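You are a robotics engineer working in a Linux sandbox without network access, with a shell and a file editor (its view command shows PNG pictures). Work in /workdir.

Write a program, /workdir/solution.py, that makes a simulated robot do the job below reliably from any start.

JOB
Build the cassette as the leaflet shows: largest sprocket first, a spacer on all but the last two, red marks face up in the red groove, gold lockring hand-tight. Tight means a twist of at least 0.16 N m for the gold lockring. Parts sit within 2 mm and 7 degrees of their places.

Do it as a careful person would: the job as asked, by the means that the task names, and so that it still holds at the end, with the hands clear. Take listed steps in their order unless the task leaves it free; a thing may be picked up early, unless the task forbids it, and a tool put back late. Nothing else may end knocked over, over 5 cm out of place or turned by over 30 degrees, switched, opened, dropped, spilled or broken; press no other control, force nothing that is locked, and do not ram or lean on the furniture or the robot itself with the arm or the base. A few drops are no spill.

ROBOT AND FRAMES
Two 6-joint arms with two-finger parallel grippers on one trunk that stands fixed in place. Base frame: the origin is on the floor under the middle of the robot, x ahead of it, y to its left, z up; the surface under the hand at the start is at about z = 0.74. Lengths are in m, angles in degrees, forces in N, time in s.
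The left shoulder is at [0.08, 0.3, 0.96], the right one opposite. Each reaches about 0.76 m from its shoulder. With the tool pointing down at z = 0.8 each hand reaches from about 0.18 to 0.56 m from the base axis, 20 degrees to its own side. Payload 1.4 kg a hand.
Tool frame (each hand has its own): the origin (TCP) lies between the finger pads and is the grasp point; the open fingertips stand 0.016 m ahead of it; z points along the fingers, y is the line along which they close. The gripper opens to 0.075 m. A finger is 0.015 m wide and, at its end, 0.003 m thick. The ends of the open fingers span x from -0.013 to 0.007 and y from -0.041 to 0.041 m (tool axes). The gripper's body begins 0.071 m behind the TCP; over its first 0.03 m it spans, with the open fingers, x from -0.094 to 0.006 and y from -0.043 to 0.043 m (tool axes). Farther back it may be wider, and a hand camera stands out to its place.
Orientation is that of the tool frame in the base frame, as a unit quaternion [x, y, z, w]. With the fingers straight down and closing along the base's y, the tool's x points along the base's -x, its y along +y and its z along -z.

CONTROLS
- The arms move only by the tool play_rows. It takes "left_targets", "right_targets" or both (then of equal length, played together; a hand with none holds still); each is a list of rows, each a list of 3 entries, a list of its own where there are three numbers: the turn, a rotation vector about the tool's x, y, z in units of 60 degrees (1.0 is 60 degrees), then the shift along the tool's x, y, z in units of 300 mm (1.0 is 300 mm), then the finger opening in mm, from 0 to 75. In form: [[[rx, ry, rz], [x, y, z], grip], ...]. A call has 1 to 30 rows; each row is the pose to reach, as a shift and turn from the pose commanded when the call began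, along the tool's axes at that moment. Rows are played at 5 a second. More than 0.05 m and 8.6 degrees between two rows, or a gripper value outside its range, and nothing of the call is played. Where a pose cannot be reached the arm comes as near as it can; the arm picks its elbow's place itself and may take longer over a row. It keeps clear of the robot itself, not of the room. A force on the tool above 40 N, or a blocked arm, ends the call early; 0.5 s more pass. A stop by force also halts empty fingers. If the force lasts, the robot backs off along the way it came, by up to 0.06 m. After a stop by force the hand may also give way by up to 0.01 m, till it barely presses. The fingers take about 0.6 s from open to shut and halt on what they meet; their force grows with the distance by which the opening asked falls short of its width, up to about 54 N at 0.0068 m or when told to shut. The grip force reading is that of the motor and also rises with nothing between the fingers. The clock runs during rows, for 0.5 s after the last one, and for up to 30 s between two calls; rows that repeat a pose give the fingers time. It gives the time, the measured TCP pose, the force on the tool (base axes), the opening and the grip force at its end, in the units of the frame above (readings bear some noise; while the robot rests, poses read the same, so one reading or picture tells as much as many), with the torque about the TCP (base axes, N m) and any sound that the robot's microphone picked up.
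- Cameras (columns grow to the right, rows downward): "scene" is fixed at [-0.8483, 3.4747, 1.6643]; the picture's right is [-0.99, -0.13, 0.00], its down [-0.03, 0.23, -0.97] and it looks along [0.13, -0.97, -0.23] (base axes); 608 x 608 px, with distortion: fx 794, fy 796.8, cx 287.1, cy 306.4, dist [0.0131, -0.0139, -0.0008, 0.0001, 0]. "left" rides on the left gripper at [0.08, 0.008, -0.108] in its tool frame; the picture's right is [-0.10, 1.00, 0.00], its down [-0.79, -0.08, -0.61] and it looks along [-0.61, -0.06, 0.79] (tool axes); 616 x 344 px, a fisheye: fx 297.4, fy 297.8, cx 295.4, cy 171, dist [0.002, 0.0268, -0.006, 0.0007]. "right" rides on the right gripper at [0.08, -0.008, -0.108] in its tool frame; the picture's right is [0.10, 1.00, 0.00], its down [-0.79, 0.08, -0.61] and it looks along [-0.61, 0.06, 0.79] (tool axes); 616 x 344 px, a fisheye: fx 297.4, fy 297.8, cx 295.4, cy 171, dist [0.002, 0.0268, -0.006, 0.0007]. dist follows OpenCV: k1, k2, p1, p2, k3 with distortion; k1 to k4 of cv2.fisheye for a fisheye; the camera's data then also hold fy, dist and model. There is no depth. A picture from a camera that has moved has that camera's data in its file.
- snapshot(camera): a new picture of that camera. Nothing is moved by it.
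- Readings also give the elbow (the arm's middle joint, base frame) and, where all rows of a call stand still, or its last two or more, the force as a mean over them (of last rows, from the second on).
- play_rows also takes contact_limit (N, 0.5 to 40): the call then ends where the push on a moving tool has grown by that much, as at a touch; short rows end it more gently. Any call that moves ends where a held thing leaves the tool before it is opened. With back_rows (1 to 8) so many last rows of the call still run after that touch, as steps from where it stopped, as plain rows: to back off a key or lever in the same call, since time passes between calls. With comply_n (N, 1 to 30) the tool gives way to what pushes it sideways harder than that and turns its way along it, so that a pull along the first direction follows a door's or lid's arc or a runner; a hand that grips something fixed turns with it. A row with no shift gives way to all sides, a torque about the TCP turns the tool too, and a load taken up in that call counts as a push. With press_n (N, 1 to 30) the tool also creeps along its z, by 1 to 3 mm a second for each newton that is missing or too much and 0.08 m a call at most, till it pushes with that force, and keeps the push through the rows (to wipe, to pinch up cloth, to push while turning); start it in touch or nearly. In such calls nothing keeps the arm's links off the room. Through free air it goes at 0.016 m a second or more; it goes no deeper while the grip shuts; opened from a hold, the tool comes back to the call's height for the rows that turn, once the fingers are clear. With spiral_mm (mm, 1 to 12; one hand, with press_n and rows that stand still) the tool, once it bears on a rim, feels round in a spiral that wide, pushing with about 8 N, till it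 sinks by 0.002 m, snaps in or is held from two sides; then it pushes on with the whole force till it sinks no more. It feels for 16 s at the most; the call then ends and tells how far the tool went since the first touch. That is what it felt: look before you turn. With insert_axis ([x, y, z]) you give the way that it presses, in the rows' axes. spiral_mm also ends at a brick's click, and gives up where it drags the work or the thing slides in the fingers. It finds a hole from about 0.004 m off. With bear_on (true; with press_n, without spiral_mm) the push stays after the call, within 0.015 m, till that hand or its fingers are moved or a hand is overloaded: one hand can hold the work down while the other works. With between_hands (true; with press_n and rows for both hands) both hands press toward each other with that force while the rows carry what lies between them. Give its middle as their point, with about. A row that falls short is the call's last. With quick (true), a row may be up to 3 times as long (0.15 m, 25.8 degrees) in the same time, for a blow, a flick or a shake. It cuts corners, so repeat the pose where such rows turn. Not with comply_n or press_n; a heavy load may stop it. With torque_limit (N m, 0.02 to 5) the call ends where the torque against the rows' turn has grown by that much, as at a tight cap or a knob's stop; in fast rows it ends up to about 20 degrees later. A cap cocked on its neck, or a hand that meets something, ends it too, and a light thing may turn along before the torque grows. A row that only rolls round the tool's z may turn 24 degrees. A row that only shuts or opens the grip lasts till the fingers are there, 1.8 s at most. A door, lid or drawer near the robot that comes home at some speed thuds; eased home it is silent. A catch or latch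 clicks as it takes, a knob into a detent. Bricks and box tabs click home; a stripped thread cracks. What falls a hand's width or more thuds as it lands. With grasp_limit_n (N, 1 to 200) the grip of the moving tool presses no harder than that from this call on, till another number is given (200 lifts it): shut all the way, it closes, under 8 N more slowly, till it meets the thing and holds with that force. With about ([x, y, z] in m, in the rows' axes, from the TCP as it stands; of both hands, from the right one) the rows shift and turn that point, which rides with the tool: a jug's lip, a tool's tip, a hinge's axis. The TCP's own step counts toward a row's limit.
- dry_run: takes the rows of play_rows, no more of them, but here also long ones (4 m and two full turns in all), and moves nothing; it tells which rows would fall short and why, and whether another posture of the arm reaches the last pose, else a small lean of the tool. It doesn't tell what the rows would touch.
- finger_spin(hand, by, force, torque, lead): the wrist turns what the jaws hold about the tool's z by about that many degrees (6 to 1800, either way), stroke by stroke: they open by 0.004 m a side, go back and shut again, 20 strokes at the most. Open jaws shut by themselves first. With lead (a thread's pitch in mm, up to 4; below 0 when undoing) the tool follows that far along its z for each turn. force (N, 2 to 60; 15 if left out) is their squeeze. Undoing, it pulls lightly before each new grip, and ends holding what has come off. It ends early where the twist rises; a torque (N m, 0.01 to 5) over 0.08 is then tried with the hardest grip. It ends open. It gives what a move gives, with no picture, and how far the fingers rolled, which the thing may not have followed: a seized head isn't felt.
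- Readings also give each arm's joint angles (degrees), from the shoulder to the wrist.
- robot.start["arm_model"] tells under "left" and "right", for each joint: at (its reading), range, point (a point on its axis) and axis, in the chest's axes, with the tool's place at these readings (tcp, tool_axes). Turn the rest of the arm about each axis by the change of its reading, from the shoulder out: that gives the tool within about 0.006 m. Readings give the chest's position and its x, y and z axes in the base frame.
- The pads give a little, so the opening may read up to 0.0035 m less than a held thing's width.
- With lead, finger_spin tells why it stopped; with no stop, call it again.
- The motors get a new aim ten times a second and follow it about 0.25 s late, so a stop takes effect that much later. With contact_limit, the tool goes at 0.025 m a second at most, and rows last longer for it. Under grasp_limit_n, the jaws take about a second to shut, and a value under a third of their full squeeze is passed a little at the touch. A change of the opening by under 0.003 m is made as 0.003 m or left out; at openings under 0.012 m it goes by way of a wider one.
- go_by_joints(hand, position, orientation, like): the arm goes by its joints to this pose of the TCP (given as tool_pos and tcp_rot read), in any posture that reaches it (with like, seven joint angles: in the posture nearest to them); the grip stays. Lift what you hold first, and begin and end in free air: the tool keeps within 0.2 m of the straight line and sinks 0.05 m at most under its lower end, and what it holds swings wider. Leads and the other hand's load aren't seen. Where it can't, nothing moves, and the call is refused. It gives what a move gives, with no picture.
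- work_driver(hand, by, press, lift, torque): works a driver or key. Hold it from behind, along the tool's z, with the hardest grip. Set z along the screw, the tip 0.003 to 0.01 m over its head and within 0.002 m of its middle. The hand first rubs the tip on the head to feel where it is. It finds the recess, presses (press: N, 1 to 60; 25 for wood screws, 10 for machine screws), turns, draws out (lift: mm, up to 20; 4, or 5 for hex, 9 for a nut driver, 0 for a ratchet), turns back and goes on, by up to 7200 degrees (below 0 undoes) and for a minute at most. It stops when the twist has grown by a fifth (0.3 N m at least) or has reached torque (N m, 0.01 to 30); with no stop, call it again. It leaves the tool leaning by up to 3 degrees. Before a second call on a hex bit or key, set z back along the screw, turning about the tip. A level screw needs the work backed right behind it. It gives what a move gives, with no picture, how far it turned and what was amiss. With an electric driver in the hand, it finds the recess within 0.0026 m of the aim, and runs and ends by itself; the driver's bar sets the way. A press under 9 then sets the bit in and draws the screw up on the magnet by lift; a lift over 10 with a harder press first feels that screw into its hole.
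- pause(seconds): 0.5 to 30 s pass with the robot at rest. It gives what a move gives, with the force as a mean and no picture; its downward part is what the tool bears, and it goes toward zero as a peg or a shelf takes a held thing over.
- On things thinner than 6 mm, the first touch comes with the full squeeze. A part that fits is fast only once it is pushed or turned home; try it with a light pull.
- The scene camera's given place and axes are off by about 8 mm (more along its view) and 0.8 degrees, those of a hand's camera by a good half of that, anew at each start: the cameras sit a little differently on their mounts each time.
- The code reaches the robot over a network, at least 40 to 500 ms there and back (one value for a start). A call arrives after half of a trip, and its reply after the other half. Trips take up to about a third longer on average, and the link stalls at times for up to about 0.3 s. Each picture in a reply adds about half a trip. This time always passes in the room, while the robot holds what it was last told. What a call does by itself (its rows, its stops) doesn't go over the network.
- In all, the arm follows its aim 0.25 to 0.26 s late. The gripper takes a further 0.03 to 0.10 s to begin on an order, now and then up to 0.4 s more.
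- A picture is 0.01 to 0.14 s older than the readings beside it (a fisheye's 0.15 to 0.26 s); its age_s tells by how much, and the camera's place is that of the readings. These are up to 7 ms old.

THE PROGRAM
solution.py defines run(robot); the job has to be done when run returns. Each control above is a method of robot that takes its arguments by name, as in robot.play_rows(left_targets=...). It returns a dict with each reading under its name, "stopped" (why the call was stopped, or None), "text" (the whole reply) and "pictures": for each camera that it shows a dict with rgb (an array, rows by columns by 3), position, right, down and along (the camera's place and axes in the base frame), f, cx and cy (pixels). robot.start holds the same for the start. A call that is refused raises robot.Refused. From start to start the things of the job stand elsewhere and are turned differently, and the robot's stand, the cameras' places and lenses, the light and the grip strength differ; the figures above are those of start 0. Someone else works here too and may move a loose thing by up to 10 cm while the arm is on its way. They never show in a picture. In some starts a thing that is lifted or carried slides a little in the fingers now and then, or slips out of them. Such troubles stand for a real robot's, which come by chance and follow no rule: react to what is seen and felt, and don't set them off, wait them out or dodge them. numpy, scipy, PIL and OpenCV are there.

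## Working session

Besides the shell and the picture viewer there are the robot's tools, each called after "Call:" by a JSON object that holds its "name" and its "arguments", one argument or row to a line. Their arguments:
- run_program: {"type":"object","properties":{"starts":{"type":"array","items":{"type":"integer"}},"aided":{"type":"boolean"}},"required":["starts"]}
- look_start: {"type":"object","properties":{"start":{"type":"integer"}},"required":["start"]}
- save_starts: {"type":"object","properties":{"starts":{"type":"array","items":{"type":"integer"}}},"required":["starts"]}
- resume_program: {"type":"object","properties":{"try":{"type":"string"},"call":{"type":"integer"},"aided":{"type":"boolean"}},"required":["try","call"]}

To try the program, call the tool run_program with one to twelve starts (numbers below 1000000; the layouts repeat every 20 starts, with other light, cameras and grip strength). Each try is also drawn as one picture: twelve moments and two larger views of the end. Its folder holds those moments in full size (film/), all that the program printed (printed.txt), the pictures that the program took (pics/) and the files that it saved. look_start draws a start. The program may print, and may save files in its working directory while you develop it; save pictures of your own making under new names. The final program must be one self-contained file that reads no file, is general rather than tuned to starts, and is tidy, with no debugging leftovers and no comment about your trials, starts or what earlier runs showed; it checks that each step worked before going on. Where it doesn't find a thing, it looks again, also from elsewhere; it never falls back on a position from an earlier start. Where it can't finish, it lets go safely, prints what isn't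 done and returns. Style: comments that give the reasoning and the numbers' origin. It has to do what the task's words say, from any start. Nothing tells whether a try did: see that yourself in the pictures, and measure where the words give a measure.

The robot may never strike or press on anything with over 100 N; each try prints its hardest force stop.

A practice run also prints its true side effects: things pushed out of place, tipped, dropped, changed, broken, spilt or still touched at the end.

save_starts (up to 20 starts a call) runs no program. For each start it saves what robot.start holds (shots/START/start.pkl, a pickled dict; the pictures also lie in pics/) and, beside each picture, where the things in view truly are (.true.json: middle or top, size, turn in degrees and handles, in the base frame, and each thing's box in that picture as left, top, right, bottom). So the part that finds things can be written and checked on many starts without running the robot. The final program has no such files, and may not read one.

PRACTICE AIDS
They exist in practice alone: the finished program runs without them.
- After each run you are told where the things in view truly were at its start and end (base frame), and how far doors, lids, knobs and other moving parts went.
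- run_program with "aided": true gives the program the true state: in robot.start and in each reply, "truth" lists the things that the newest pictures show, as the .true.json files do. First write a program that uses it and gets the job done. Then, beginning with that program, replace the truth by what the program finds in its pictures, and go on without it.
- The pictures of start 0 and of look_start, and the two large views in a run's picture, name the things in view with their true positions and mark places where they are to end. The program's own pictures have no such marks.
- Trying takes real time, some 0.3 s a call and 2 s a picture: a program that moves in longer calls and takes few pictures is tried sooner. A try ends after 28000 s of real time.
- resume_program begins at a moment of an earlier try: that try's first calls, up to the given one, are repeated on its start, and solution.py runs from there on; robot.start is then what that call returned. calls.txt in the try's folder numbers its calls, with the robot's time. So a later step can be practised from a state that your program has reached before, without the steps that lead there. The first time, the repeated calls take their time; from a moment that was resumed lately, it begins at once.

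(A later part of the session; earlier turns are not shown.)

View /workdir/view/a.png

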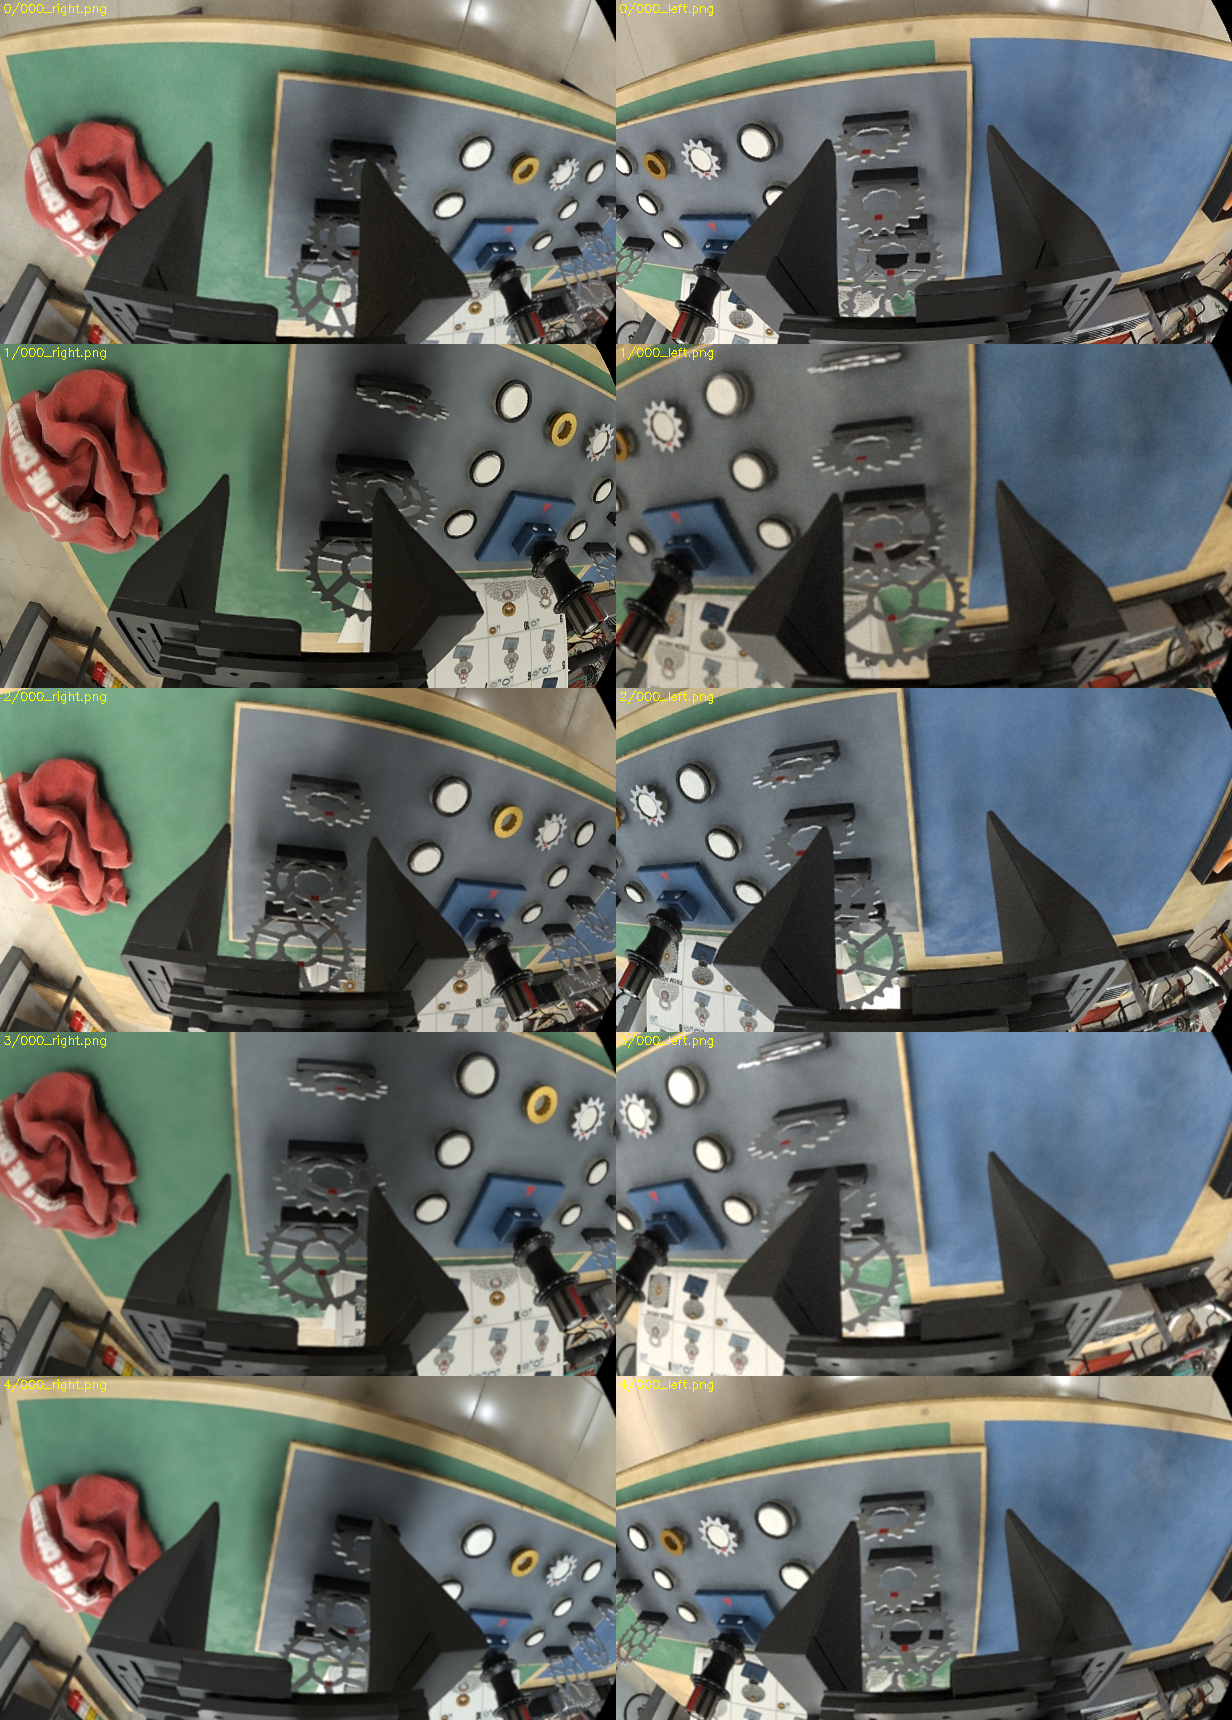

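```bash
cd /workdir; cat shots/3/pics/*.true.json | python3 -c "
import sys,re
s=sys.stdin.read()
i=s.find('hub stand');print(s[i-10:i+400])"
cat > dev/kin.py <<'E'
import numpy as np, pickle
from scipy.spatial.transform import Rotation as Rot
from scipy.optimize import least_squares
class Kin:
    def __init__(s,m,chest=np.array([0,0,0.96])):
        s.at=np.array(m['at']); s.pt=np.array(m['point'])+chest; s.ax=np.array(m['axis'],float); s.rng=np.array(m['range'])
        s.tcp=np.array(m['tcp'])+chest; s.R=Rot.from_matrix(np.array(m['tool_axes']).T).as_matrix()
        s.idx=[0,1,3,4,5,6]
    def fk(s,q,all=False):
        R=np.eye(3);t=np.zeros(3);pts=[];axs=[]
        for i in s.idx:
            a=s.ax[i]/np.linalg.norm(s.ax[i])
            pts.append(R@s.pt[i]+t);axs.append(R@a)
            Ri=Rot.from_rotvec(a*np.radians(q[i]-s.at[i])).as_matrix()
            t=t+R@(s.pt[i]-Ri@s.pt[i]);R=R@Ri
        if all: return R@s.tcp+t,R@s.R,pts,axs
        return R@s.tcp+t,R@s.R
    def ik(s,p,R,q0=None):
        q0=s.at if q0 is None else np.array(q0,float)
        def full(x):
            q=np.zeros(7);q[s.idx]=x;return q
        def f(x):
            pp,RR=s.fk(full(x))
            return np.r_[(pp-p)*1000,np.degrees(Rot.from_matrix(RR@R.T).as_rotvec())*3]
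        lo,hi=s.rng[s.idx].T
        r=least_squares(f,np.clip(q0[s.idx],lo+.1,hi-.1),bounds=(lo,hi))
        return full(r.x),np.linalg.norm(r.fun)
def load(start=0):
    d=pickle.load(open(f'/workdir/shots/{start}/start.pkl','rb'))
    return {h:Kin(d['arm_model'][h]) for h in ('left','right')}
def frame(z,xhint):
    z=np.array(z,float);z/=np.linalg.norm(z)
    x=np.array(xhint,float);x-=z*(x@z);x/=np.linalg.norm(x)
    return np.c_[x,np.cross(z,x),z]
E
cat > /tmp/t.py <<'E'
import sys;sys.path.insert(0,'/workdir/dev')
from kin import *
np.set_printoptions(precision=1,suppress=True,linewidth=150)
K=load()
for hub in ([0.601,0.02],[0.501,-0.03],[0.501,.02],[0.551,-.03]):
  for h in ('left','right'):
    sg=1 if h=='left' else -1
    for az in (0,15,30,45,60,75,90):
        d=np.array([np.cos(np.radians(az)),-sg*np.sin(np.radians(az)),0])
        out=[]
        for side in (1,-1):
            R=frame(d,side*np.cross([0,0,1],d))
            p=np.r_[hub,0.93]-d*0.05
            q,e=K[h].ik(p,R,[sg*0+30,30,0,100,-40,90,-90*side*sg])
            q2,e2=K[h].ik(p,R,[sg*0+30,30,0,100,-40,90,90*side*sg])
            if e2<e:q,e=q2,e2
            out.append(f'{q} {e:.0f}')
        print(hub,h,az,*out)
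E
python3 /tmp/t.py
```

```text
{"name": "hub stand", "centre": [0.501, -0.03, 0.835], "size": [0.13, 0.11, 0.167], "yaw": -90.0, "tilt": 0, "foot_top_z": [0.752, 0.919], "box": [-30, 144, 124, 328]}]}{"time_s": 0.0, "things": [{"name": "thirty-two-tooth sprocket", "centre": [0.536, 0.215, 0.822], "size": [0.135, 0.131, 0.002], "yaw": -90.0, "tilt": 90, "foot_top_z": [0.756, 0.887], "box": [578, 199, 644, 282]}, {"name": "cassette spacer"
[0.601, 0.02] left 0 [ 44.9  51.1   0.  103.5 -64.7 134.9 -90. ] 0 [ 36.   44.    0.  120.3 -74.4 126.   90. ] 0
[0.601, 0.02] left 15 [ 39.7  45.8   0.  115.9 -71.8 114.7 -90. ] 0 [ 27.8  42.6   0.  123.8 -76.5 102.9  90. ] 0
[0.601, 0.02] left 30 [ 32.3  43.1   0.  122.7 -75.8  92.3 -90. ] 0 [ 19.6  43.8   0.  121.  -74.8  79.6  90. ] 0
[0.601, 0.02] left 45 [ 23.9  42.9   0.  123.3 -76.2  68.9 -90. ] 0 [ 12.9  47.4   0.  112.2 -69.6  57.9  90. ] 0
[0.601, 0.02] left 60 [ 16.2  45.1   0.  117.6 -72.8  46.2 -90. ] 0 [  8.5  53.6   0.   97.9 -61.5  38.5  90. ] 0
[0.601, 0.02] left 75 [ 10.6  50.    0.  106.2 -66.2  25.6 -90. ] 0 [  6.5  62.8   0.   77.7 -50.5  21.5  90. ] 0
[0.601, 0.02] left 90 [  7.3  57.5   0.   89.3 -56.8   7.3 -90. ] 0 [  6.2  77.5   0.   46.5 -34.    6.2  90. ] 0
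[0.601, 0.02] right 0 [ 40.3  46.9   0.  113.3 -70.3 130.4  90. ] 0 [ 48.3  55.4   0.   94.  -59.3 138.3 -90. ] 0
[0.601, 0.02] right 15 [ 32.8  44.9   0.  118.3 -73.2 107.8  90. ] 0 [ 43.7  49.2   0.  108.1 -67.3 118.7 -90. ] 0
[0.601, 0.02] right 30 [ 24.8  45.5   0.  116.8 -72.3  84.8  90. ] 0 [ 37.   45.7   0.  116.4 -72.1  97.  -90. ] 0
[0.601, 0.02] right 45 [ 18.   48.8   0.  109.  -67.8  63.   90. ] 0 [ 29.   44.9   0.  118.4 -73.3  74.  -90. ] 0
[0.601, 0.02] right 60 [ 13.2  54.8   0.   95.3 -60.1  43.2  90. ] 0 [ 21.4  46.7   0.  114.  -70.6  51.4 -90. ] 0
[0.601, 0.02] right 75 [ 10.7  64.    0.   75.2 -49.1  25.7  90. ] 0 [ 15.5  51.2   0.  103.4 -64.6  30.5 -90. ] 0
[0.601, 0.02] right 90 [ 10.1  79.8   0.   41.7 -31.5  10.1  90. ] 0 [ 11.8  58.6   0.   86.9 -55.5  11.8 -90. ] 0
[0.501, -0.03] left 0 [ 59.   48.2   0.  110.3 -68.5 149.  -90. ] 0 [ 51.8  40.1   0.  130.4 -80.5 141.8  90. ] 0
[0.501, -0.03] left 15 [ 55.1  42.4   0.  124.5 -76.9 130.1 -90. ] 0 [ 43.5  37.6   0.  137.5 -85.1 118.6  90. ] 0
[0.501, -0.03] left 30 [ 48.3  38.7   0.  134.4 -83.1 108.3 -90. ] 0 [ 33.7  37.3   0.  138.6 -85.9  93.7  90. ] 0
[0.501, -0.03] left 45 [ 39.   37.2   0.  138.8 -86.   84.  -90. ] 0 [ 24.6  39.    0.  133.7 -82.6  69.6  90. ] 0
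[0.501, -0.03] left 60 [ 29.2  37.8   0.  137.  -84.8  59.2 -90. ] 0 [ 18.   42.8   0.  123.4 -76.2  48.   90. ] 0
[0.501, -0.03] left 75 [ 21.1  40.5   0.  129.5 -80.   36.2 -90. ] 0 [ 14.4  48.8   0.  108.8 -67.6  29.4  90. ] 0
[0.501, -0.03] left 90 [ 16.   45.4   0.  117.1 -72.5  16.  -90. ] 0 [ 13.2  57.    0.   90.3 -57.3  13.2  90. ] 0
[0.501, -0.03] right 0 [ 45.1  36.3   0.  141.7 -88.  135.2  90. ] 0 [ 54.4  42.4   0.  124.5 -76.9 144.4 -90. ] 0
[0.501, -0.03] right 15 [ 35.2  32.7   0.  146.8 -88.  110.2  90.4] 5 [ 49.3  37.9   0.  136.8 -84.7 124.3 -90. ] 0
[0.501, -0.03] right 30 [ 24.1  33.5   0.  145.7 -88.   84.   89.8] 4 [ 40.8  34.2   0.  144.8 -88.  100.9 -89.7] 3
[0.501, -0.03] right 45 [ 15.1  37.2   0.  138.8 -86.   60.1  90. ] 0 [ 30.   32.5   0.  147.1 -88.   75.  -90.3] 5
[0.501, -0.03] right 60 [  9.3  41.4   0.  127.2 -78.6  39.3  90. ] 0 [ 19.5  35.3   0.  143.2 -88.   49.5 -90.3] 1
[0.501, -0.03] right 75 [  6.6  47.5   0.  112.1 -69.5  21.6  90. ] 0 [ 11.9  38.9   0.  133.9 -82.8  26.9 -90. ] 0
[0.501, -0.03] right 90 [  6.3  55.4   0.   93.9 -59.3   6.3  90. ] 0 [  7.7  44.    0.  120.6 -74.6   7.7 -90. ] 0
[0.501, 0.02] left 0 [ 55.2  43.3   0.  122.3 -75.5 145.3 -90. ] 0 [ 46.4  36.8   0.  140.  -86.8 136.4  90. ] 0
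[0.501, 0.02] left 15 [ 50.4  38.5   0.  134.9 -83.4 125.4 -90. ] 0 [ 36.7  33.7   0.  145.4 -88.  111.8  90.3] 3
[0.501, 0.02] left 30 [ 42.2  35.3   0.  143.2 -88.  102.3 -89.9] 1 [ 25.8  34.2   0.  144.7 -88.   85.8  89.9] 3
[0.501, 0.02] left 45 [ 31.6  33.4   0.  145.8 -88.   76.6 -90.2] 4 [ 16.7  37.4   0.  138.1 -85.5  61.7  90. ] 0
[0.501, 0.02] left 60 [ 21.3  35.9   0.  142.3 -88.   51.3 -90.1] 1 [ 10.8  41.5   0.  126.7 -78.2  40.8  90. ] 0
[0.501, 0.02] left 75 [ 13.5  39.1   0.  133.3 -82.4  28.6 -90. ] 0 [  7.9  47.6   0.  111.7 -69.3  23.   90. ] 0
[0.501, 0.02] left 90 [  9.1  44.1   0.  120.1 -74.3   9.1 -90. ] 0 [  7.5  55.6   0.   93.5 -59.1   7.5  90. ] 0
[0.501, 0.02] right 0 [ 50.8  39.4   0.  132.4 -81.8 140.8  90. ] 0 [ 58.3  47.2   0.  112.8 -70.  148.3 -90. ] 0
[0.501, 0.02] right 15 [ 42.3  37.1   0.  139.2 -86.3 117.3  90. ] 0 [ 54.2  41.6   0.  126.7 -78.3 129.2 -90. ] 0
[0.501, 0.02] right 30 [ 32.2  36.9   0.  140.  -86.8  92.2  90. ] 0 [ 47.2  38.1   0.  136.2 -84.3 107.2 -90. ] 0
[0.501, 0.02] right 45 [ 23.1  38.6   0.  134.7 -83.3  68.1  90. ] 0 [ 37.6  36.8   0.  140.3 -87.1  82.6 -90. ] 0
[0.501, 0.02] right 60 [ 16.6  42.5   0.  124.2 -76.7  46.6  90. ] 0 [ 27.7  37.5   0.  138.2 -85.7  57.7 -90. ] 0
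[0.501, 0.02] right 75 [ 13.1  48.5   0.  109.5 -68.1  28.1  90. ] 0 [ 19.7  40.2   0.  130.4 -80.6  34.7 -90. ] 0
[0.501, 0.02] right 90 [ 12.1  56.6   0.   91.1 -57.8  12.1  90. ] 0 [ 14.6  45.1   0.  117.9 -72.9  14.6 -90. ] 0
[0.551, -0.03] left 0 [ 53.7  51.9   0.  101.8 -63.7 143.7 -90. ] 0 [ 46.1  43.5   0.  121.7 -75.2 136.1  90. ] 0
[0.551, -0.03] left 15 [ 49.5  45.8   0.  116.1 -71.9 124.5 -90. ] 0 [ 38.3  41.1   0.  127.8 -78.9 113.3  90. ] 0
[0.551, -0.03] left 30 [ 42.7  42.1   0.  125.2 -77.3 102.7 -90. ] 0 [ 29.4  41.1   0.  127.7 -78.8  89.4  90. ] 0
[0.551, -0.03] left 45 [ 34.1  40.8   0.  128.5 -79.4  79.2 -90. ] 0 [ 21.6  43.6   0.  121.5 -75.1  66.6  90. ] 0
[0.551, -0.03] left 60 [ 25.5  42.    0.  125.5 -77.5  55.5 -90. ] 0 [ 16.   48.4   0.  109.8 -68.2  46.   90. ] 0
[0.551, -0.03] left 75 [ 18.7  45.5   0.  116.7 -72.2  33.7 -90. ] 0 [ 12.9  55.7   0.   93.2 -58.9  27.9  90. ] 0
[0.551, -0.03] left 90 [ 14.3  51.5   0.  102.7 -64.2  14.3 -90. ] 0 [ 12.   66.    0.   70.6 -46.7  12.   90. ] 0
[0.551, -0.03] right 0 [ 39.4  39.4   0.  132.5 -81.9 129.4  90. ] 0 [ 48.8  45.9   0.  115.9 -71.8 138.8 -90. ] 0
[0.551, -0.03] right 15 [ 30.3  38.    0.  136.5 -84.5 105.3  90. ] 0 [ 43.5  41.1   0.  128.  -79.1 118.5 -90. ] 0
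[0.551, -0.03] right 30 [ 20.8  38.8   0.  134.3 -83.1  80.8  90. ] 0 [ 35.4  38.5   0.  135.1 -83.6  95.4 -90. ] 0
[0.551, -0.03] right 45 [ 13.1  41.7   0.  126.4 -78.   58.1  90. ] 0 [ 25.8  38.1   0.  136.2 -84.3  70.8 -90. ] 0
[0.551, -0.03] right 60 [  8.2  46.8   0.  113.6 -70.4  38.2  90. ] 0 [ 16.9  39.9   0.  131.3 -81.1  46.9 -90. ] 0
[0.551, -0.03] right 75 [  5.9  54.2   0.   96.6 -60.8  20.9  90. ] 0 [ 10.5  43.8   0.  120.9 -74.8  25.5 -90. ] 0
[0.551, -0.03] right 90 [  5.7  64.1   0.   74.8 -48.9   5.7  90. ] 0 [  6.9  50.    0.  106.2 -66.2   6.9 -90. ] 0
```

```bash
cd /workdir; cat > dev/lib0.py <<'E'
import numpy as np, pickle, json, cv2
from scipy.spatial.transform import Rotation as Rot, Slerp
def frame(z,xhint):
    z=np.array(z,float);z/=np.linalg.norm(z)
    x=np.array(xhint,float);x=x-z*(x@z);x/=np.linalg.norm(x)
    return np.c_[x,np.cross(z,x),z]
def rv(v): return Rot.from_rotvec(np.radians(v)).as_matrix()
def ang(R): return np.degrees(Rot.from_matrix(R).as_rotvec())
DOWN=frame([0,0,-1],[-1,0,0])
class Arm:
    def __init__(s,robot,h):
        s.robot=robot;s.h=h;s.last=robot.start
        s.p=np.array([0.4,0.3 if h=='left' else -0.3,0.883]);s.p,s.R=s.read();s.g=75
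    def read(s,r=None):
        r=r or s.last
        return np.array(r[s.h+'_tool_pos']),Rot.from_quat(r[s.h+'_tcp_rot']).as_matrix()
    def rows(s,poses):
        return [[list(map(float,ang(s.R.T@R)/60)),list(map(float,s.R.T@(p-s.p)/0.3)),float(g)] for p,R,g in poses]
    def move(s,p=None,R=None,g=None,step=0.03,astep=7,hold=1,**kw):
        p=s.p if p is None else np.array(p,float);R=s.R if R is None else R;g=s.g if g is None else g
        a=ang(s.R.T@R)
        n=max(1,int(np.ceil(max(np.linalg.norm(p-s.p)/step,np.linalg.norm(a)/astep))))
        poses=[(s.p+(p-s.p)*k/n,s.R@rv(a*k/n),g) for k in range(1,n+1)]+[(p,R,g)]*hold
        while poses:
            part,poses=poses[:30],poses[30:]
            s.last=s.robot.play_rows(**{s.h+'_targets':s.rows(part)},**kw)
            s.p,s.R,s.g=part[-1]
            if s.last['stopped']: print('STOP',s.last['text']);break
        pp,RR=s.read()
        print(s.h,'cmd',s.p.round(4),'err',((pp-s.p)*1000).round(1),ang(RR@s.R.T).round(1),'F',s.last[s.h+'_contact_force'],'q',s.last[s.h+'_joint angles'],'open',s.last[s.h+'_opening'],list(s.last.get('pictures',{})))
        return s.last
    def look(s,cam,target,up=(0,0,1)):
        "tool pose that puts camera at cam looking at target"
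        al=np.array(target,float)-cam;al/=np.linalg.norm(al)
        sg=1 if s.h=='left' else -1
        Rc=np.array([[-0.10*sg,1,0],[-.79,-.08*sg,-.61],[-.61,-.06*sg,.79]]).T
        u,_,vt=np.linalg.svd(Rc);Rc=u@vt
        dn=np.array(up,float);dn=dn-al*(dn@al);dn/=np.linalg.norm(dn)
        Rw=np.c_[np.cross(dn,al),dn,al]
        R=Rw@Rc.T
        return np.array(cam)-R@np.array([0.08,0.008*sg,-0.108]),R
N=[0]
def snap(robot,cam,name):
    r=robot.snapshot(camera=cam)
    pickle.dump(r,open(f'{name}.pkl','wb'))
    return r
E
cat > solution.py <<'E'
import sys;sys.path.insert(0,'/workdir/dev')
from lib0 import *
def run(robot):
    print(dir(robot))
    print(robot.start.keys())
    L=Arm(robot,'left');R=Arm(robot,'right')
    hub=np.array([0.501,-0.03,0.919])
    r=L.move([0.40,0.3,1.0]);print(r['text']);print(r.keys())
    R.move([0.40,-0.3,1.0])
    # leaflet
    p,Rr=L.look(np.array([0.35,0.0,1.12]),[0.65,-0.03,0.85])
    print(p,Rr)
    L.move(p,Rr);r=snap(robot,'left','a1');print(r['text'])
    p,Rr=L.look(np.array([0.45,-0.03,1.10]),[0.66,-0.03,0.85])
    L.move(p,Rr);snap(robot,'left','a2')
    L.move([0.50,-0.03,0.96],DOWN);snap(robot,'left','a3')
    L.move([0.45,-0.03,0.96],DOWN);snap(robot,'left','a4')
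    L.move([0.40,-0.03,0.90],DOWN);snap(robot,'left','a5')
    L.move([0.40,-0.03,0.82],DOWN);snap(robot,'left','a6')
    L.move([0.356,-0.03,0.80],DOWN);snap(robot,'left','a7')
    L.move([0.356,-0.03,0.95],DOWN)
    L.move([0.30,0.215,0.95],DOWN);snap(robot,'left','a8')
    L.move([0.30,0.215,0.84],DOWN);snap(robot,'left','a9')
    L.move([0.30,0.215,0.95],DOWN)
    L.move([0.45,0.215,0.95],DOWN);snap(robot,'left','a10')
E
```

```text
(no output)
```

Call:
{"name": "run_program", "arguments": {
  "starts": [3],
  "aided": true
}}

```text
start 3: the program ran to its end; ended at 23 s after 24 calls; force stops 0; side effects: none; picture: runs/003_start3/film.png
truly, at the start (base frame, m): thirty-two-tooth sprocket middle [0.536, 0.215, 0.822], turned -90.0 degrees; cassette spacer middle [0.346, 0.092, 0.763], turned -90.0 degrees; twenty-eight-tooth sprocket middle [0.516, -0.275, 0.814], turned -90.0 degrees; cassette spacer middle [0.421, 0.092, 0.763], turned -90.0 degrees; twenty-four-tooth sprocket middle [0.466, 0.215, 0.806], turned -90.0 degrees; cassette spacer middle [0.496, 0.092, 0.763], turned -90.0 degrees; twenty-one-tooth sprocket middle [0.436, -0.275, 0.8], turned -90.0 degrees; cassette spacer middle [0.346, -0.152, 0.763], turned -90.0 degrees; eighteen-tooth sprocket middle [0.401, 0.214, 0.795], turned -90.0 degrees; cassette spacer middle [0.421, -0.152, 0.763], turned -90.0 degrees; sixteen-tooth sprocket middle [0.361, -0.277, 0.791], turned -90.0 degrees; cassette spacer middle [0.496, -0.152, 0.763], turned -90.0 degrees; fourteen-tooth sprocket middle [0.341, 0.213, 0.787], turned -90.0 degrees; twelve-tooth sprocket middle [0.356, 0.012, 0.764], turned -90.0 degrees; gold lockring middle [0.356, -0.072, 0.764], turned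 -90.0 degrees; hub stand middle [0.501, -0.03, 0.835], turned -90.0 degrees
truly, at the end (base frame, m): thirty-two-tooth sprocket middle [0.536, 0.215, 0.822], turned -90.0 degrees; cassette spacer middle [0.346, 0.092, 0.763], turned -90.0 degrees; twenty-eight-tooth sprocket middle [0.516, -0.275, 0.814], turned -90.0 degrees; cassette spacer middle [0.421, 0.092, 0.763], turned -90.0 degrees; twenty-four-tooth sprocket middle [0.466, 0.215, 0.806], turned -90.0 degrees; cassette spacer middle [0.496, 0.092, 0.763], turned -90.0 degrees; twenty-one-tooth sprocket middle [0.436, -0.275, 0.8], turned -90.0 degrees; cassette spacer middle [0.346, -0.152, 0.763], turned -90.0 degrees; eighteen-tooth sprocket middle [0.401, 0.214, 0.795], turned -90.0 degrees; cassette spacer middle [0.421, -0.152, 0.763], turned -90.0 degrees; sixteen-tooth sprocket middle [0.361, -0.277, 0.791], turned -90.0 degrees; cassette spacer middle [0.496, -0.152, 0.763], turned -90.0 degrees; fourteen-tooth sprocket middle [0.341, 0.213, 0.787], turned -90.0 degrees; twelve-tooth sprocket middle [0.356, 0.012, 0.764], turned -90.0 degrees; gold lockring middle [0.356, -0.072, 0.764], turned -90.0 degrees; hub stand middle [0.501, -0.03, 0.835], turned -90.0 degrees
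tact_force', 'left_ft_torque', 'left_opening', 'left_finger_force', 'left_joint angles', 'left_elbow', 'right_tool_pos', 'right_tcp_rot', 'right_contact_force', 'right_ft_torque', 'right_opening', 'right_finger_force', 'right_joint angles', 'right_elbow', "left joints allow a turn about the tool's z of", 'chest position', 'chest axes', 'truth', 'pictures'])
right cmd [ 0.4 -0.3  1. ] err [ 2.3 -0.1  0.1] [ 0.  -0.8  0. ] F [-0.4, 1.2, -0.2] q [0.2, 26.1, 0.0, 67.6, 85.8, 90.3, -0.3] open 0.0751 []
[ 0.44821336 -0.00988974  1.02843402] [[-0.98348094  0.00169078  0.18100381]
 [-0.00174127  0.99982174 -0.01880062]
 [-0.18100333 -0.01880523 -0.98330268]]
left cmd [ 0.4482 -0.0099  1.0284] err [-30.2 188.1 -17.6] [ 0.5  5.7 -0.2] F [-0.5, 0.3, -1.3] q [17.2, 31.5, 0.0, 56.5, 87.4, 90.9, 17.0] open 0.0751 []
taken
left cmd [ 0.5348 -0.0301  0.9954] err [-113.3  208.4   11.5] [-0.1 -1.9 -5.5] F [-4.9, 1.5, -2.2] q [17.0, 32.7, 0.0, 55.5, 87.6, 90.8, 17.2] open 0.0751 []
left cmd [ 0.5  -0.03  0.96] err [-111.   210.3    8.1] [ 0.1 -1.5 -5. ] F [-0.8, -0.7, -0.7] q [18.6, 25.9, 0.0, 75.2, 77.5, 90.5, 13.5] open 0.0751 []
left cmd [ 0.45 -0.03  0.96] err [-110.3  215.4    7.9] [ 0.1 -1.4 -5.5] F [0.6, 0.4, 1.0] q [20.4, 14.7, 0.0, 90.4, 73.6, 90.5, 14.9] open 0.0751 []
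left cmd [ 0.4  -0.03  0.9 ] err [-107.6  217.1    8. ] [-0.1 -1.5 -5.5] F [1.2, -0.3, -0.5] q [23.2, 7.1, 0.0, 113.4, 58.1, 90.5, 17.8] open 0.0751 []
left cmd [ 0.4  -0.03  0.82] err [-105.6  216.8   11.4] [-0.2 -1.9 -5.4] F [-1.2, 0.7, 0.5] q [23.1, 14.4, 0.0, 123.8, 39.9, 90.5, 17.7] open 0.0751 []
left cmd [ 0.356 -0.03   0.8  ] err [-104.3  221.1    8.4] [-0.1 -1.4 -5.3] F [0.4, -0.9, 0.2] q [25.9, 10.7, 0.0, 135.3, 32.6, 90.5, 20.7] open 0.0751 []
left cmd [ 0.356 -0.03   0.95 ] err [-110.3  222.     4.7] [-0.1 -1.4 -5.4] F [0.2, 0.9, -0.3] q [26.3, -4.5, 0.0, 114.5, 68.7, 90.5, 20.9] open 0.0751 []
left cmd [0.3   0.215 0.95 ] err [-89.6 226.9   3.5] [ 0.1 -1.4 -5.4] F [0.3, -0.8, 0.1] q [-35.8, -8.3, 0.0, 118.1, 69.0, 89.3, -41.2] open 0.0751 []
left cmd [0.3   0.215 0.84 ] err [-82.8 226.9   8.1] [ 0.6 -1.8 -5.5] F [-0.8, -0.2, 0.7] q [-34.9, 0.6, 0.0, 135.4, 42.3, 89.2, -40.4] open 0.0751 []
left cmd [0.3   0.215 0.95 ] err [-87.3 225.2   4. ] [ 0.2 -1.5 -5.4] F [0.9, -0.4, -0.7] q [-35.2, -8.1, 0.0, 117.8, 69.0, 89.3, -40.6] open 0.0751 []
left cmd [0.45  0.215 0.95 ] err [-89.9 212.7   8. ] [ 0.  -2.2 -5.5] F [-1.5, 0.3, -0.6] q [-20.2, 18.7, 0.0, 87.4, 71.8, 89.1, -25.7] open 0.0751 []
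```

```bash
cd /workdir; ls -R runs/003_start3 | head -50; head -c 5000 runs/003_start3/printed.txt; cat runs/003_start3/calls.txt | head -20
```

```text
runs/003_start3:
a1.pkl
a10.pkl
a2.pkl
a3.pkl
a4.pkl
a5.pkl
a6.pkl
a7.pkl
a8.pkl
a9.pkl
calls.txt
film
film.png
pics
printed.txt
solution.py

runs/003_start3/film:
00_0s.png
01_0s.png
02_6s.png
03_6s.png
04_12s.png
05_12s.png
06_18s.png
07_18s.png
08_23s.png
09_23s.png
10_23s.png
11_23s.png

runs/003_start3/pics:
000_left.json
000_left.png
000_right.json
000_right.png
000_scene.json
000_scene.png
004_left.json
004_left.png
007_left.json
007_left.png
009_left.json
009_left.png
011_left.json
011_left.png
013_left.json
013_left.png
016_left.json
['Refused', '__class__', '__delattr__', '__dict__', '__dir__', '__doc__', '__eq__', '__firstlineno__', '__format__', '__ge__', '__getattr__', '__getattribute__', '__getstate__', '__gt__', '__hash__', '__init__', '__init_subclass__', '__le__', '__lt__', '__module__', '__ne__', '__new__', '__reduce__', '__reduce_ex__', '__repr__', '__setattr__', '__sizeof__', '__static_attributes__', '__str__', '__subclasshook__', '__weakref__', '_answer', '_n', 'start']
dict_keys(['stopped', 'text', 'time', 'left_tool_pos', 'left_tcp_rot', 'left_contact_force', 'left_ft_torque', 'left_opening', 'left_finger_force', 'left_joint angles', 'left_elbow', 'right_tool_pos', 'right_tcp_rot', 'right_contact_force', 'right_ft_torque', 'right_opening', 'right_finger_force', 'right_joint angles', 'right_elbow', 'chest position', 'chest axes', 'truth', 'pictures', 'arm_model'])
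left cmd [0.4 0.3 1. ] err [ 1.  -0.3  3.2] [ 0.  -0.3 -0. ] F [-2.6, 0.0, -1.9] q [0.1, 25.8, 0.0, 67.4, 86.3, 90.3, 0.2] open 0.0751 []
time: 1.6
left_tool_pos: [0.401, 0.2997, 1.0032]
left_tcp_rot: [-0.001, 1.0, 0.003, 0.004]
left_contact_force: [-2.6, 0.0, -1.9]
left_ft_torque: [0.0, -0.03, -0.01]
left_opening: 0.0751
left_finger_force: 0.1
left_joint angles: [0.1, 25.8, 0.0, 67.4, 86.3, 90.3, 0.2]
left_elbow: [0.1948, 0.3, 1.1982]
right_tool_pos: [0.3971, -0.2998, 0.8833]
right_tcp_rot: [-0.003, 1.0, -0.003, -0.003]
right_contact_force: [-0.2, -0.6, -0.8]
right_ft_torque: [0.04, -0.01, -0.01]
right_opening: 0.0751
right_finger_force: 0.0
right_joint angles: [0.2, 27.1, 0.0, 93.1, 60.0, 90.3, -0.2]
right_elbow: [0.1999, -0.2989, 1.1952]
left joints allow a turn about the tool's z of: [120.0, -120.0]
chest position: [0.0, 0.0001, 0.9599]
chest axes: [[1.0, 0.0, 0.0], [0.0, 1.0, 0.0], [0.0, 0.0, 1.0]]
dict_keys(['stopped', 'text', 'time', 'left_tool_pos', 'left_tcp_rot', 'left_contact_force', 'left_ft_torque', 'left_opening', 'left_finger_force', 'left_joint angles', 'left_elbow', 'right_tool_pos', 'right_tcp_rot', 'right_contact_force', 'right_ft_torque', 'right_opening', 'right_finger_force', 'right_joint angles', 'right_elbow', "left joints allow a turn about the tool's z of", 'chest position', 'chest axes', 'truth', 'pictures'])
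right cmd [ 0.4 -0.3  1. ] err [ 2.3 -0.1  0.1] [ 0.  -0.8  0. ] F [-0.4, 1.2, -0.2] q [0.2, 26.1, 0.0, 67.6, 85.8, 90.3, -0.3] open 0.0751 []
[ 0.44821336 -0.00988974  1.02843402] [[-0.98348094  0.00169078  0.18100381]
 [-0.00174127  0.99982174 -0.01880062]
 [-0.18100333 -0.01880523 -0.98330268]]
left cmd [ 0.4482 -0.0099  1.0284] err [-30.2 188.1 -17.6] [ 0.5  5.7 -0.2] F [-0.5, 0.3, -1.3] q [17.2, 31.5, 0.0, 56.5, 87.4, 90.9, 17.0] open 0.0751 []
taken
left cmd [ 0.5348 -0.0301  0.9954] err [-113.3  208.4   11.5] [-0.1 -1.9 -5.5] F [-4.9, 1.5, -2.2] q [17.0, 32.7, 0.0, 55.5, 87.6, 90.8, 17.2] open 0.0751 []
left cmd [ 0.5  -0.03  0.96] err [-111.   210.3    8.1] [ 0.1 -1.5 -5. ] F [-0.8, -0.7, -0.7] q [18.6, 25.9, 0.0, 75.2, 77.5, 90.5, 13.5] open 0.0751 []
left cmd [ 0.45 -0.03  0.96] err [-110.3  215.4    7.9] [ 0.1 -1.4 -5.5] F [0.6, 0.4, 1.0] q [20.4, 14.7, 0.0, 90.4, 73.6, 90.5, 14.9] open 0.0751 []
left cmd [ 0.4  -0.03  0.9 ] err [-107.6  217.1    8. ] [-0.1 -1.5 -5.5] F [1.2, -0.3, -0.5] q [23.2, 7.1, 0.0, 113.4, 58.1, 90.5, 17.8] open 0.0751 []
left cmd [ 0.4  -0.03  0.82] err [-105.6  216.8   11.4] [-0.2 -1.9 -5.4] F [-1.2, 0.7, 0.5] q [23.1, 14.4, 0.0, 123.8, 39.9, 90.5, 17.7] open 0.0751 []
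left cmd [ 0.356 -0.03   0.8  ] err [-104.3  221.1    8.4] [-0.1 -1.4 -5.3] F [0.4, -0.9, 0.2] q [25.9, 10.7, 0.0, 135.3, 32.6, 90.5, 20.7] open 0.0751 []
left cmd [ 0.356 -0.03   0.95 ] err [-110.3  222.     4.7] [-0.1 -1.4 -5.4] F [0.2, 0.9, -0.3] q [26.3, -4.5, 0.0, 114.5, 68.7, 90.5, 20.9] open 0.0751 []
left cmd [0.3   0.215 0.95 ] err [-89.6 226.9   3.5] [ 0.1 -1.4 -5.4] F [0.3, -0.8, 0.1] q [-35.8, -8.3, 0.0, 118.1, 69.0, 89.3, -41.2] open 0.0751 []
left cmd [0.3   0.215 0.84 ] err [-82.8 226.9   8.1] [ 0.6 -1.8 -5.5] F [-0.8, -0.2, 0.7] q [-34.9, 0.6, 0.0, 135.4, 42.3, 89.2, -40.4] open 0.0751 []
left cmd [0.3   0.215 0.95 ] err [-87.3 225.2   4. ] [ 0.2 -1.5 -5.4] F [0.9, -0.4, -0.7] q [-35.2, -8.1, 0.0, 117.8, 69.0, 89.3, -40.6] open 0.0751 []
left cmd [0.45  0.215 0.95 ] err [-89.9 212.7   8. ] [ 0.  -2.2 -5.5] F [-1.5, 0.3, -0.6] q [-20.2, 18.7, 0.0, 87.4, 71.8, 89.1, -25.7] open 0.0751 []
1 1.6 s play_rows
2 3.2 s play_rows
3 4.8 s play_rows
4 4.9 s snapshot
5 5.8 s play_rows
6 5.9 s snapshot
7 7.2 s play_rows
8 7.3 s snapshot
9 8.5 s play_rows
10 8.6 s snapshot
11 10.1 s play_rows
12 10.2 s snapshot
13 11.7 s play_rows
14 11.8 s snapshot
15 13.0 s play_rows
16 13.2 s snapshot
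17 15.0 s play_rows
18 17.6 s play_rows
19 17.7 s snapshot
20 19.4 s play_rows
```

View /workdir/runs/003_start3/film.png

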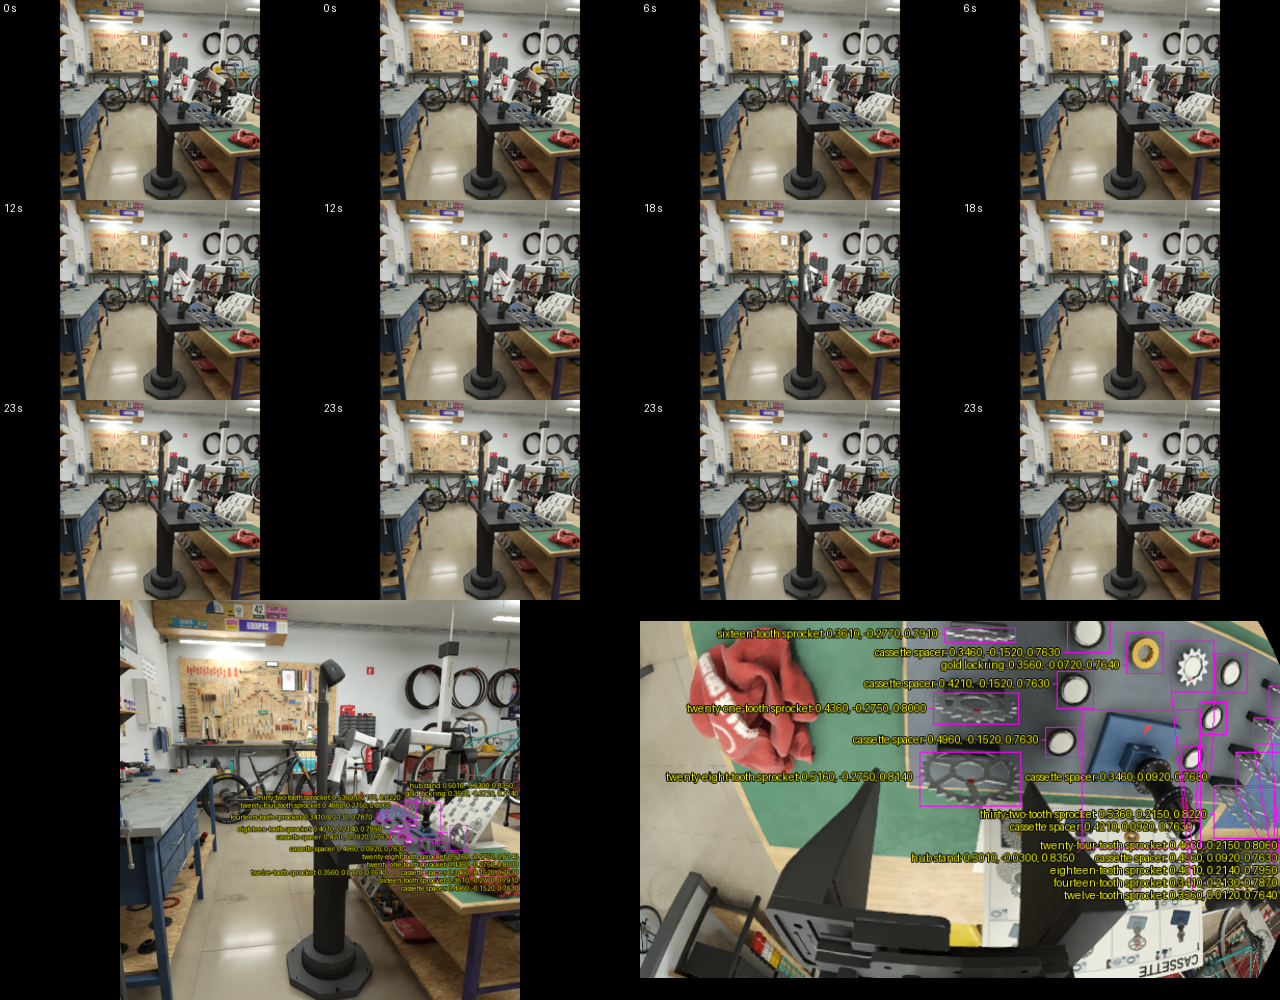

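```bash
cd /workdir; cat >> dev/lib0.py <<'E'
from kin import Kin
class Arm2(Arm):
    def __init__(s,robot,h):
        Arm.__init__(s,robot,h)
        am=robot.start.get('arm_model')
        s.K=Kin(am[h]);s.q=np.array(robot.start[h+'_joint angles'])
    def move(s,p=None,R=None,g=None,**kw):
        p=s.p if p is None else np.array(p,float);R=s.R if R is None else R
        q,e=s.K.ik(p,R,s.q)
        if e>1: print('UNREACHABLE',p,q.round(),e);return s.last
        s.q=q
        return Arm.move(s,p,R,g,**kw)
    def jmove(s,p,R,g=None,seed=None,hold=1):
        g=s.g if g is None else g
        q0,_=s.K.ik(s.p,s.R,s.q)
        q,e=s.K.ik(np.array(p,float),R,q0 if seed is None else seed)
        if e>1: print('UNREACHABLE',p,q.round(),e);return s.last
        n=2
        while True:
            P=[s.K.fk(q0+(q-q0)*k/n) for k in range(n+1)]
            if all(np.linalg.norm(a[0]-b[0])<0.035 and np.linalg.norm(ang(a[1].T@b[1]))<8 for a,b in zip(P,P[1:])):break
            n+=1
        poses=[(a,b,g) for a,b in P[1:]]+[(np.array(p,float),R,g)]*hold
        while poses:
            part,poses=poses[:30],poses[30:]
            s.last=s.robot.play_rows(**{s.h+'_targets':s.rows(part)})
            s.p,s.R,s.g=part[-1]
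            if s.last['stopped']: print('STOP',s.last['text']);break
        s.q=q
        pp,RR=s.read()
        print(s.h,'jcmd',s.p.round(4),'err',((pp-s.p)*1000).round(1),ang(RR@s.R.T).round(1),'F',s.last[s.h+'_contact_force'],'q',s.last[s.h+'_joint angles'])
        return s.last
E
cat > solution.py <<'E'
import sys;sys.path.insert(0,'/workdir/dev')
from lib0 import *
def run(robot):
    L=Arm2(robot,'left');R=Arm2(robot,'right')
    r=robot.dry_run(left_targets=[[[0,0,0],[0,0,-0.1],75],[[0,0,0],[0,0,-1.0],75]]);print(r)
    r=robot.dry_run(left_targets=[[[0,0,0],[0,0,-0.1],75]]);print(r)
    L.move([0.36,0.3,0.97])
    R.move([0.36,-0.35,0.97])
    p,Rr=L.look(np.array([0.38,0.0,1.08]),[0.70,-0.03,0.87])
    L.jmove(p,Rr);r=snap(robot,'left','a1')
    p,Rr=L.look(np.array([0.50,-0.03,1.10]),[0.70,-0.03,0.87])
    L.jmove(p,Rr);snap(robot,'left','a2')
    L.jmove([0.50,-0.03,0.96],DOWN@rv([0,0,0]));snap(robot,'left','a3')
    L.move([0.44,-0.03,0.95],DOWN);snap(robot,'left','a4')
    L.move([0.36,-0.03,0.95],DOWN)
    L.move([0.36,-0.03,0.88],DOWN);snap(robot,'left','a5')
    L.move([0.356,-0.03,0.80],DOWN);snap(robot,'left','a7')
    L.move([0.356,-0.03,0.95],DOWN)
    L.move([0.28,0.215,0.95],DOWN);snap(robot,'left','a8')
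    L.move([0.28,0.215,0.80],DOWN);snap(robot,'left','a9')
    L.move([0.28,0.215,0.95],DOWN)
    L.move([0.45,0.215,0.95],DOWN);snap(robot,'left','a10')
E
```

```text
(no output)
```

Call:
{"name": "run_program", "arguments": {
  "starts": [3],
  "aided": true
}}

```text
start 3: the program ran to its end; ended at 18 s after 19 calls; force stops 0; side effects: none; picture: runs/004_start3/film.png
truly, at the start (base frame, m): thirty-two-tooth sprocket middle [0.536, 0.215, 0.822], turned -90.0 degrees; cassette spacer middle [0.346, 0.092, 0.763], turned -90.0 degrees; twenty-eight-tooth sprocket middle [0.516, -0.275, 0.814], turned -90.0 degrees; cassette spacer middle [0.421, 0.092, 0.763], turned -90.0 degrees; twenty-four-tooth sprocket middle [0.466, 0.215, 0.806], turned -90.0 degrees; cassette spacer middle [0.496, 0.092, 0.763], turned -90.0 degrees; twenty-one-tooth sprocket middle [0.436, -0.275, 0.8], turned -90.0 degrees; cassette spacer middle [0.346, -0.152, 0.763], turned -90.0 degrees; eighteen-tooth sprocket middle [0.401, 0.214, 0.795], turned -90.0 degrees; cassette spacer middle [0.421, -0.152, 0.763], turned -90.0 degrees; sixteen-tooth sprocket middle [0.361, -0.277, 0.791], turned -90.0 degrees; cassette spacer middle [0.496, -0.152, 0.763], turned -90.0 degrees; fourteen-tooth sprocket middle [0.341, 0.213, 0.787], turned -90.0 degrees; twelve-tooth sprocket middle [0.356, 0.012, 0.764], turned -90.0 degrees; gold lockring middle [0.356, -0.072, 0.764], turned -90.0 degrees; hub stand middle [0.501, -0.03, 0.835], turned -90.0 degrees
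truly, at the end (base frame, m): thirty-two-tooth sprocket middle [0.536, 0.215, 0.822], turned -90.0 degrees; cassette spacer middle [0.346, 0.092, 0.763], turned -90.0 degrees; twenty-eight-tooth sprocket middle [0.516, -0.275, 0.814], turned -90.0 degrees; cassette spacer middle [0.421, 0.092, 0.763], turned -90.0 degrees; twenty-four-tooth sprocket middle [0.466, 0.215, 0.806], turned -90.0 degrees; cassette spacer middle [0.496, 0.092, 0.763], turned -90.0 degrees; twenty-one-tooth sprocket middle [0.436, -0.275, 0.8], turned -90.0 degrees; cassette spacer middle [0.346, -0.152, 0.763], turned -90.0 degrees; eighteen-tooth sprocket middle [0.401, 0.214, 0.795], turned -90.0 degrees; cassette spacer middle [0.421, -0.152, 0.763], turned -90.0 degrees; sixteen-tooth sprocket middle [0.361, -0.277, 0.791], turned -90.0 degrees; cassette spacer middle [0.496, -0.152, 0.763], turned -90.0 degrees; fourteen-tooth sprocket middle [0.341, 0.213, 0.787], turned -90.0 degrees; twelve-tooth sprocket middle [0.356, 0.012, 0.764], turned -90.0 degrees; gold lockring middle [0.356, -0.072, 0.764], turned -90.0 degrees; hub stand middle [0.501, -0.03, 0.835], turned -90.0 degrees
002], 'yaw': -90.0, 'tilt': 90, 'foot_top_z': [0.754, 0.827]}, {'name': 'cassette spacer', 'centre': [0.496, -0.152, 0.763], 'size': [0.043, 0.043, 0.003], 'yaw': -90.0, 'tilt': 0, 'foot_top_z': [0.762, 0.765]}, {'name': 'fourteen-tooth sprocket', 'centre': [0.341, 0.213, 0.787], 'size': [0.061, 0.061, 0.002], 'yaw': -90.0, 'tilt': 90, 'foot_top_z': [0.754, 0.819]}, {'name': 'twelve-tooth sprocket', 'centre': [0.356, 0.012, 0.764], 'size': [0.053, 0.053, 0.005], 'yaw': -90.0, 'tilt': 0, 'foot_top_z': [0.762, 0.767]}, {'name': 'gold lockring', 'centre': [0.356, -0.072, 0.764], 'size': [0.039, 0.039, 0.012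], 'yaw': -90.0, 'tilt': 0, 'foot_top_z': [0.758, 0.769]}, {'name': 'hub stand', 'centre': [0.501, -0.03, 0.835], 'size': [0.13, 0.11, 0.167], 'yaw': -90.0, 'tilt': 0, 'foot_top_z': [0.752, 0.919]}], 'pictures': {}}
left cmd [0.36 0.3  0.97] err [ 1.3  0.  -1.6] [-0.   0.5  0. ] F [1.2, 0.0, -0.3] q [0.1, 16.3, 0.0, 88.5, 75.4, 90.3, 0.2] open 0.0751 []
right cmd [ 0.36 -0.35  0.97] err [ 3.   0.1 -4.9] [-0.1  0.1  0. ] F [0.7, 1.3, -0.3] q [-7.9, 17.7, 0.0, 87.6, 75.2, 90.4, -8.2] open 0.0751 []
UNREACHABLE [ 0.49091275 -0.01046643  1.00439037] [ 36.  58.   0.  14.  85. 100.  35.] 23.75146283059995
UNREACHABLE [ 0.58655371 -0.03006806  0.99686683] [30. 63.  0. 14. 73. 91. 38.] 100.31140414405179
UNREACHABLE [0.5, -0.03, 0.96] [34. 64.  0. 14. 86. 89. 36.] 60.488515195441664
UNREACHABLE [ 0.44 -0.03  0.95] [38. 60.  0. 24. 88. 90. 39.] 32.6227018023862
UNREACHABLE [ 0.36 -0.03  0.95] [44. 50.  0. 40. 88. 90. 44.] 6.057665132749329
left cmd [ 0.36 -0.03  0.88] err [2.5 1.  0.3] [-0.5 -0.1  0. ] F [-1.0, 1.1, -0.8] q [43.4, 50.6, 0.0, 54.7, 74.3, 89.7, 43.5] open 0.0751 []
left cmd [ 0.356 -0.03   0.8  ] err [2.4 1.9 4.7] [-0.5  0.   0.1] F [0.2, 0.5, 0.9] q [43.7, 53.2, 0.0, 67.3, 59.1, 89.7, 43.7] open 0.0751 []
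UNREACHABLE [ 0.356 -0.03   0.95 ] [44. 49.  0. 41. 88. 90. 44.] 4.919512843330259
left cmd [0.28  0.215 0.95 ] err [ 4.1 -2.2 -2.5] [0.  0.  0.1] F [0.3, -0.8, 0.4] q [18.0, 2.7, 0.0, 109.2, 68.1, 90.0, 18.1] open 0.0751 []
left cmd [0.28  0.215 0.8  ] err [1.5 1.4 0.8] [-0.1 -0.2  0.2] F [-0.4, -0.2, 1.0] q [17.5, 16.1, 0.0, 130.8, 32.9, 90.0, 17.6] open 0.0751 []
left cmd [0.28  0.215 0.95 ] err [-1.4  0.1  0.4] [0.1 0.5 0.1] F [-0.4, 0.2, 0.3] q [17.9, 1.6, 0.0, 109.7, 69.0, 90.0, 18.0] open 0.0751 []
left cmd [0.45  0.215 0.95 ] err [-0.5 -0.9  0.8] [ 0.  -0.2  0.1] F [-3.0, 1.0, -0.5] q [11.2, 40.1, 0.0, 56.9, 82.6, 90.1, 11.3] open 0.0751 []
```

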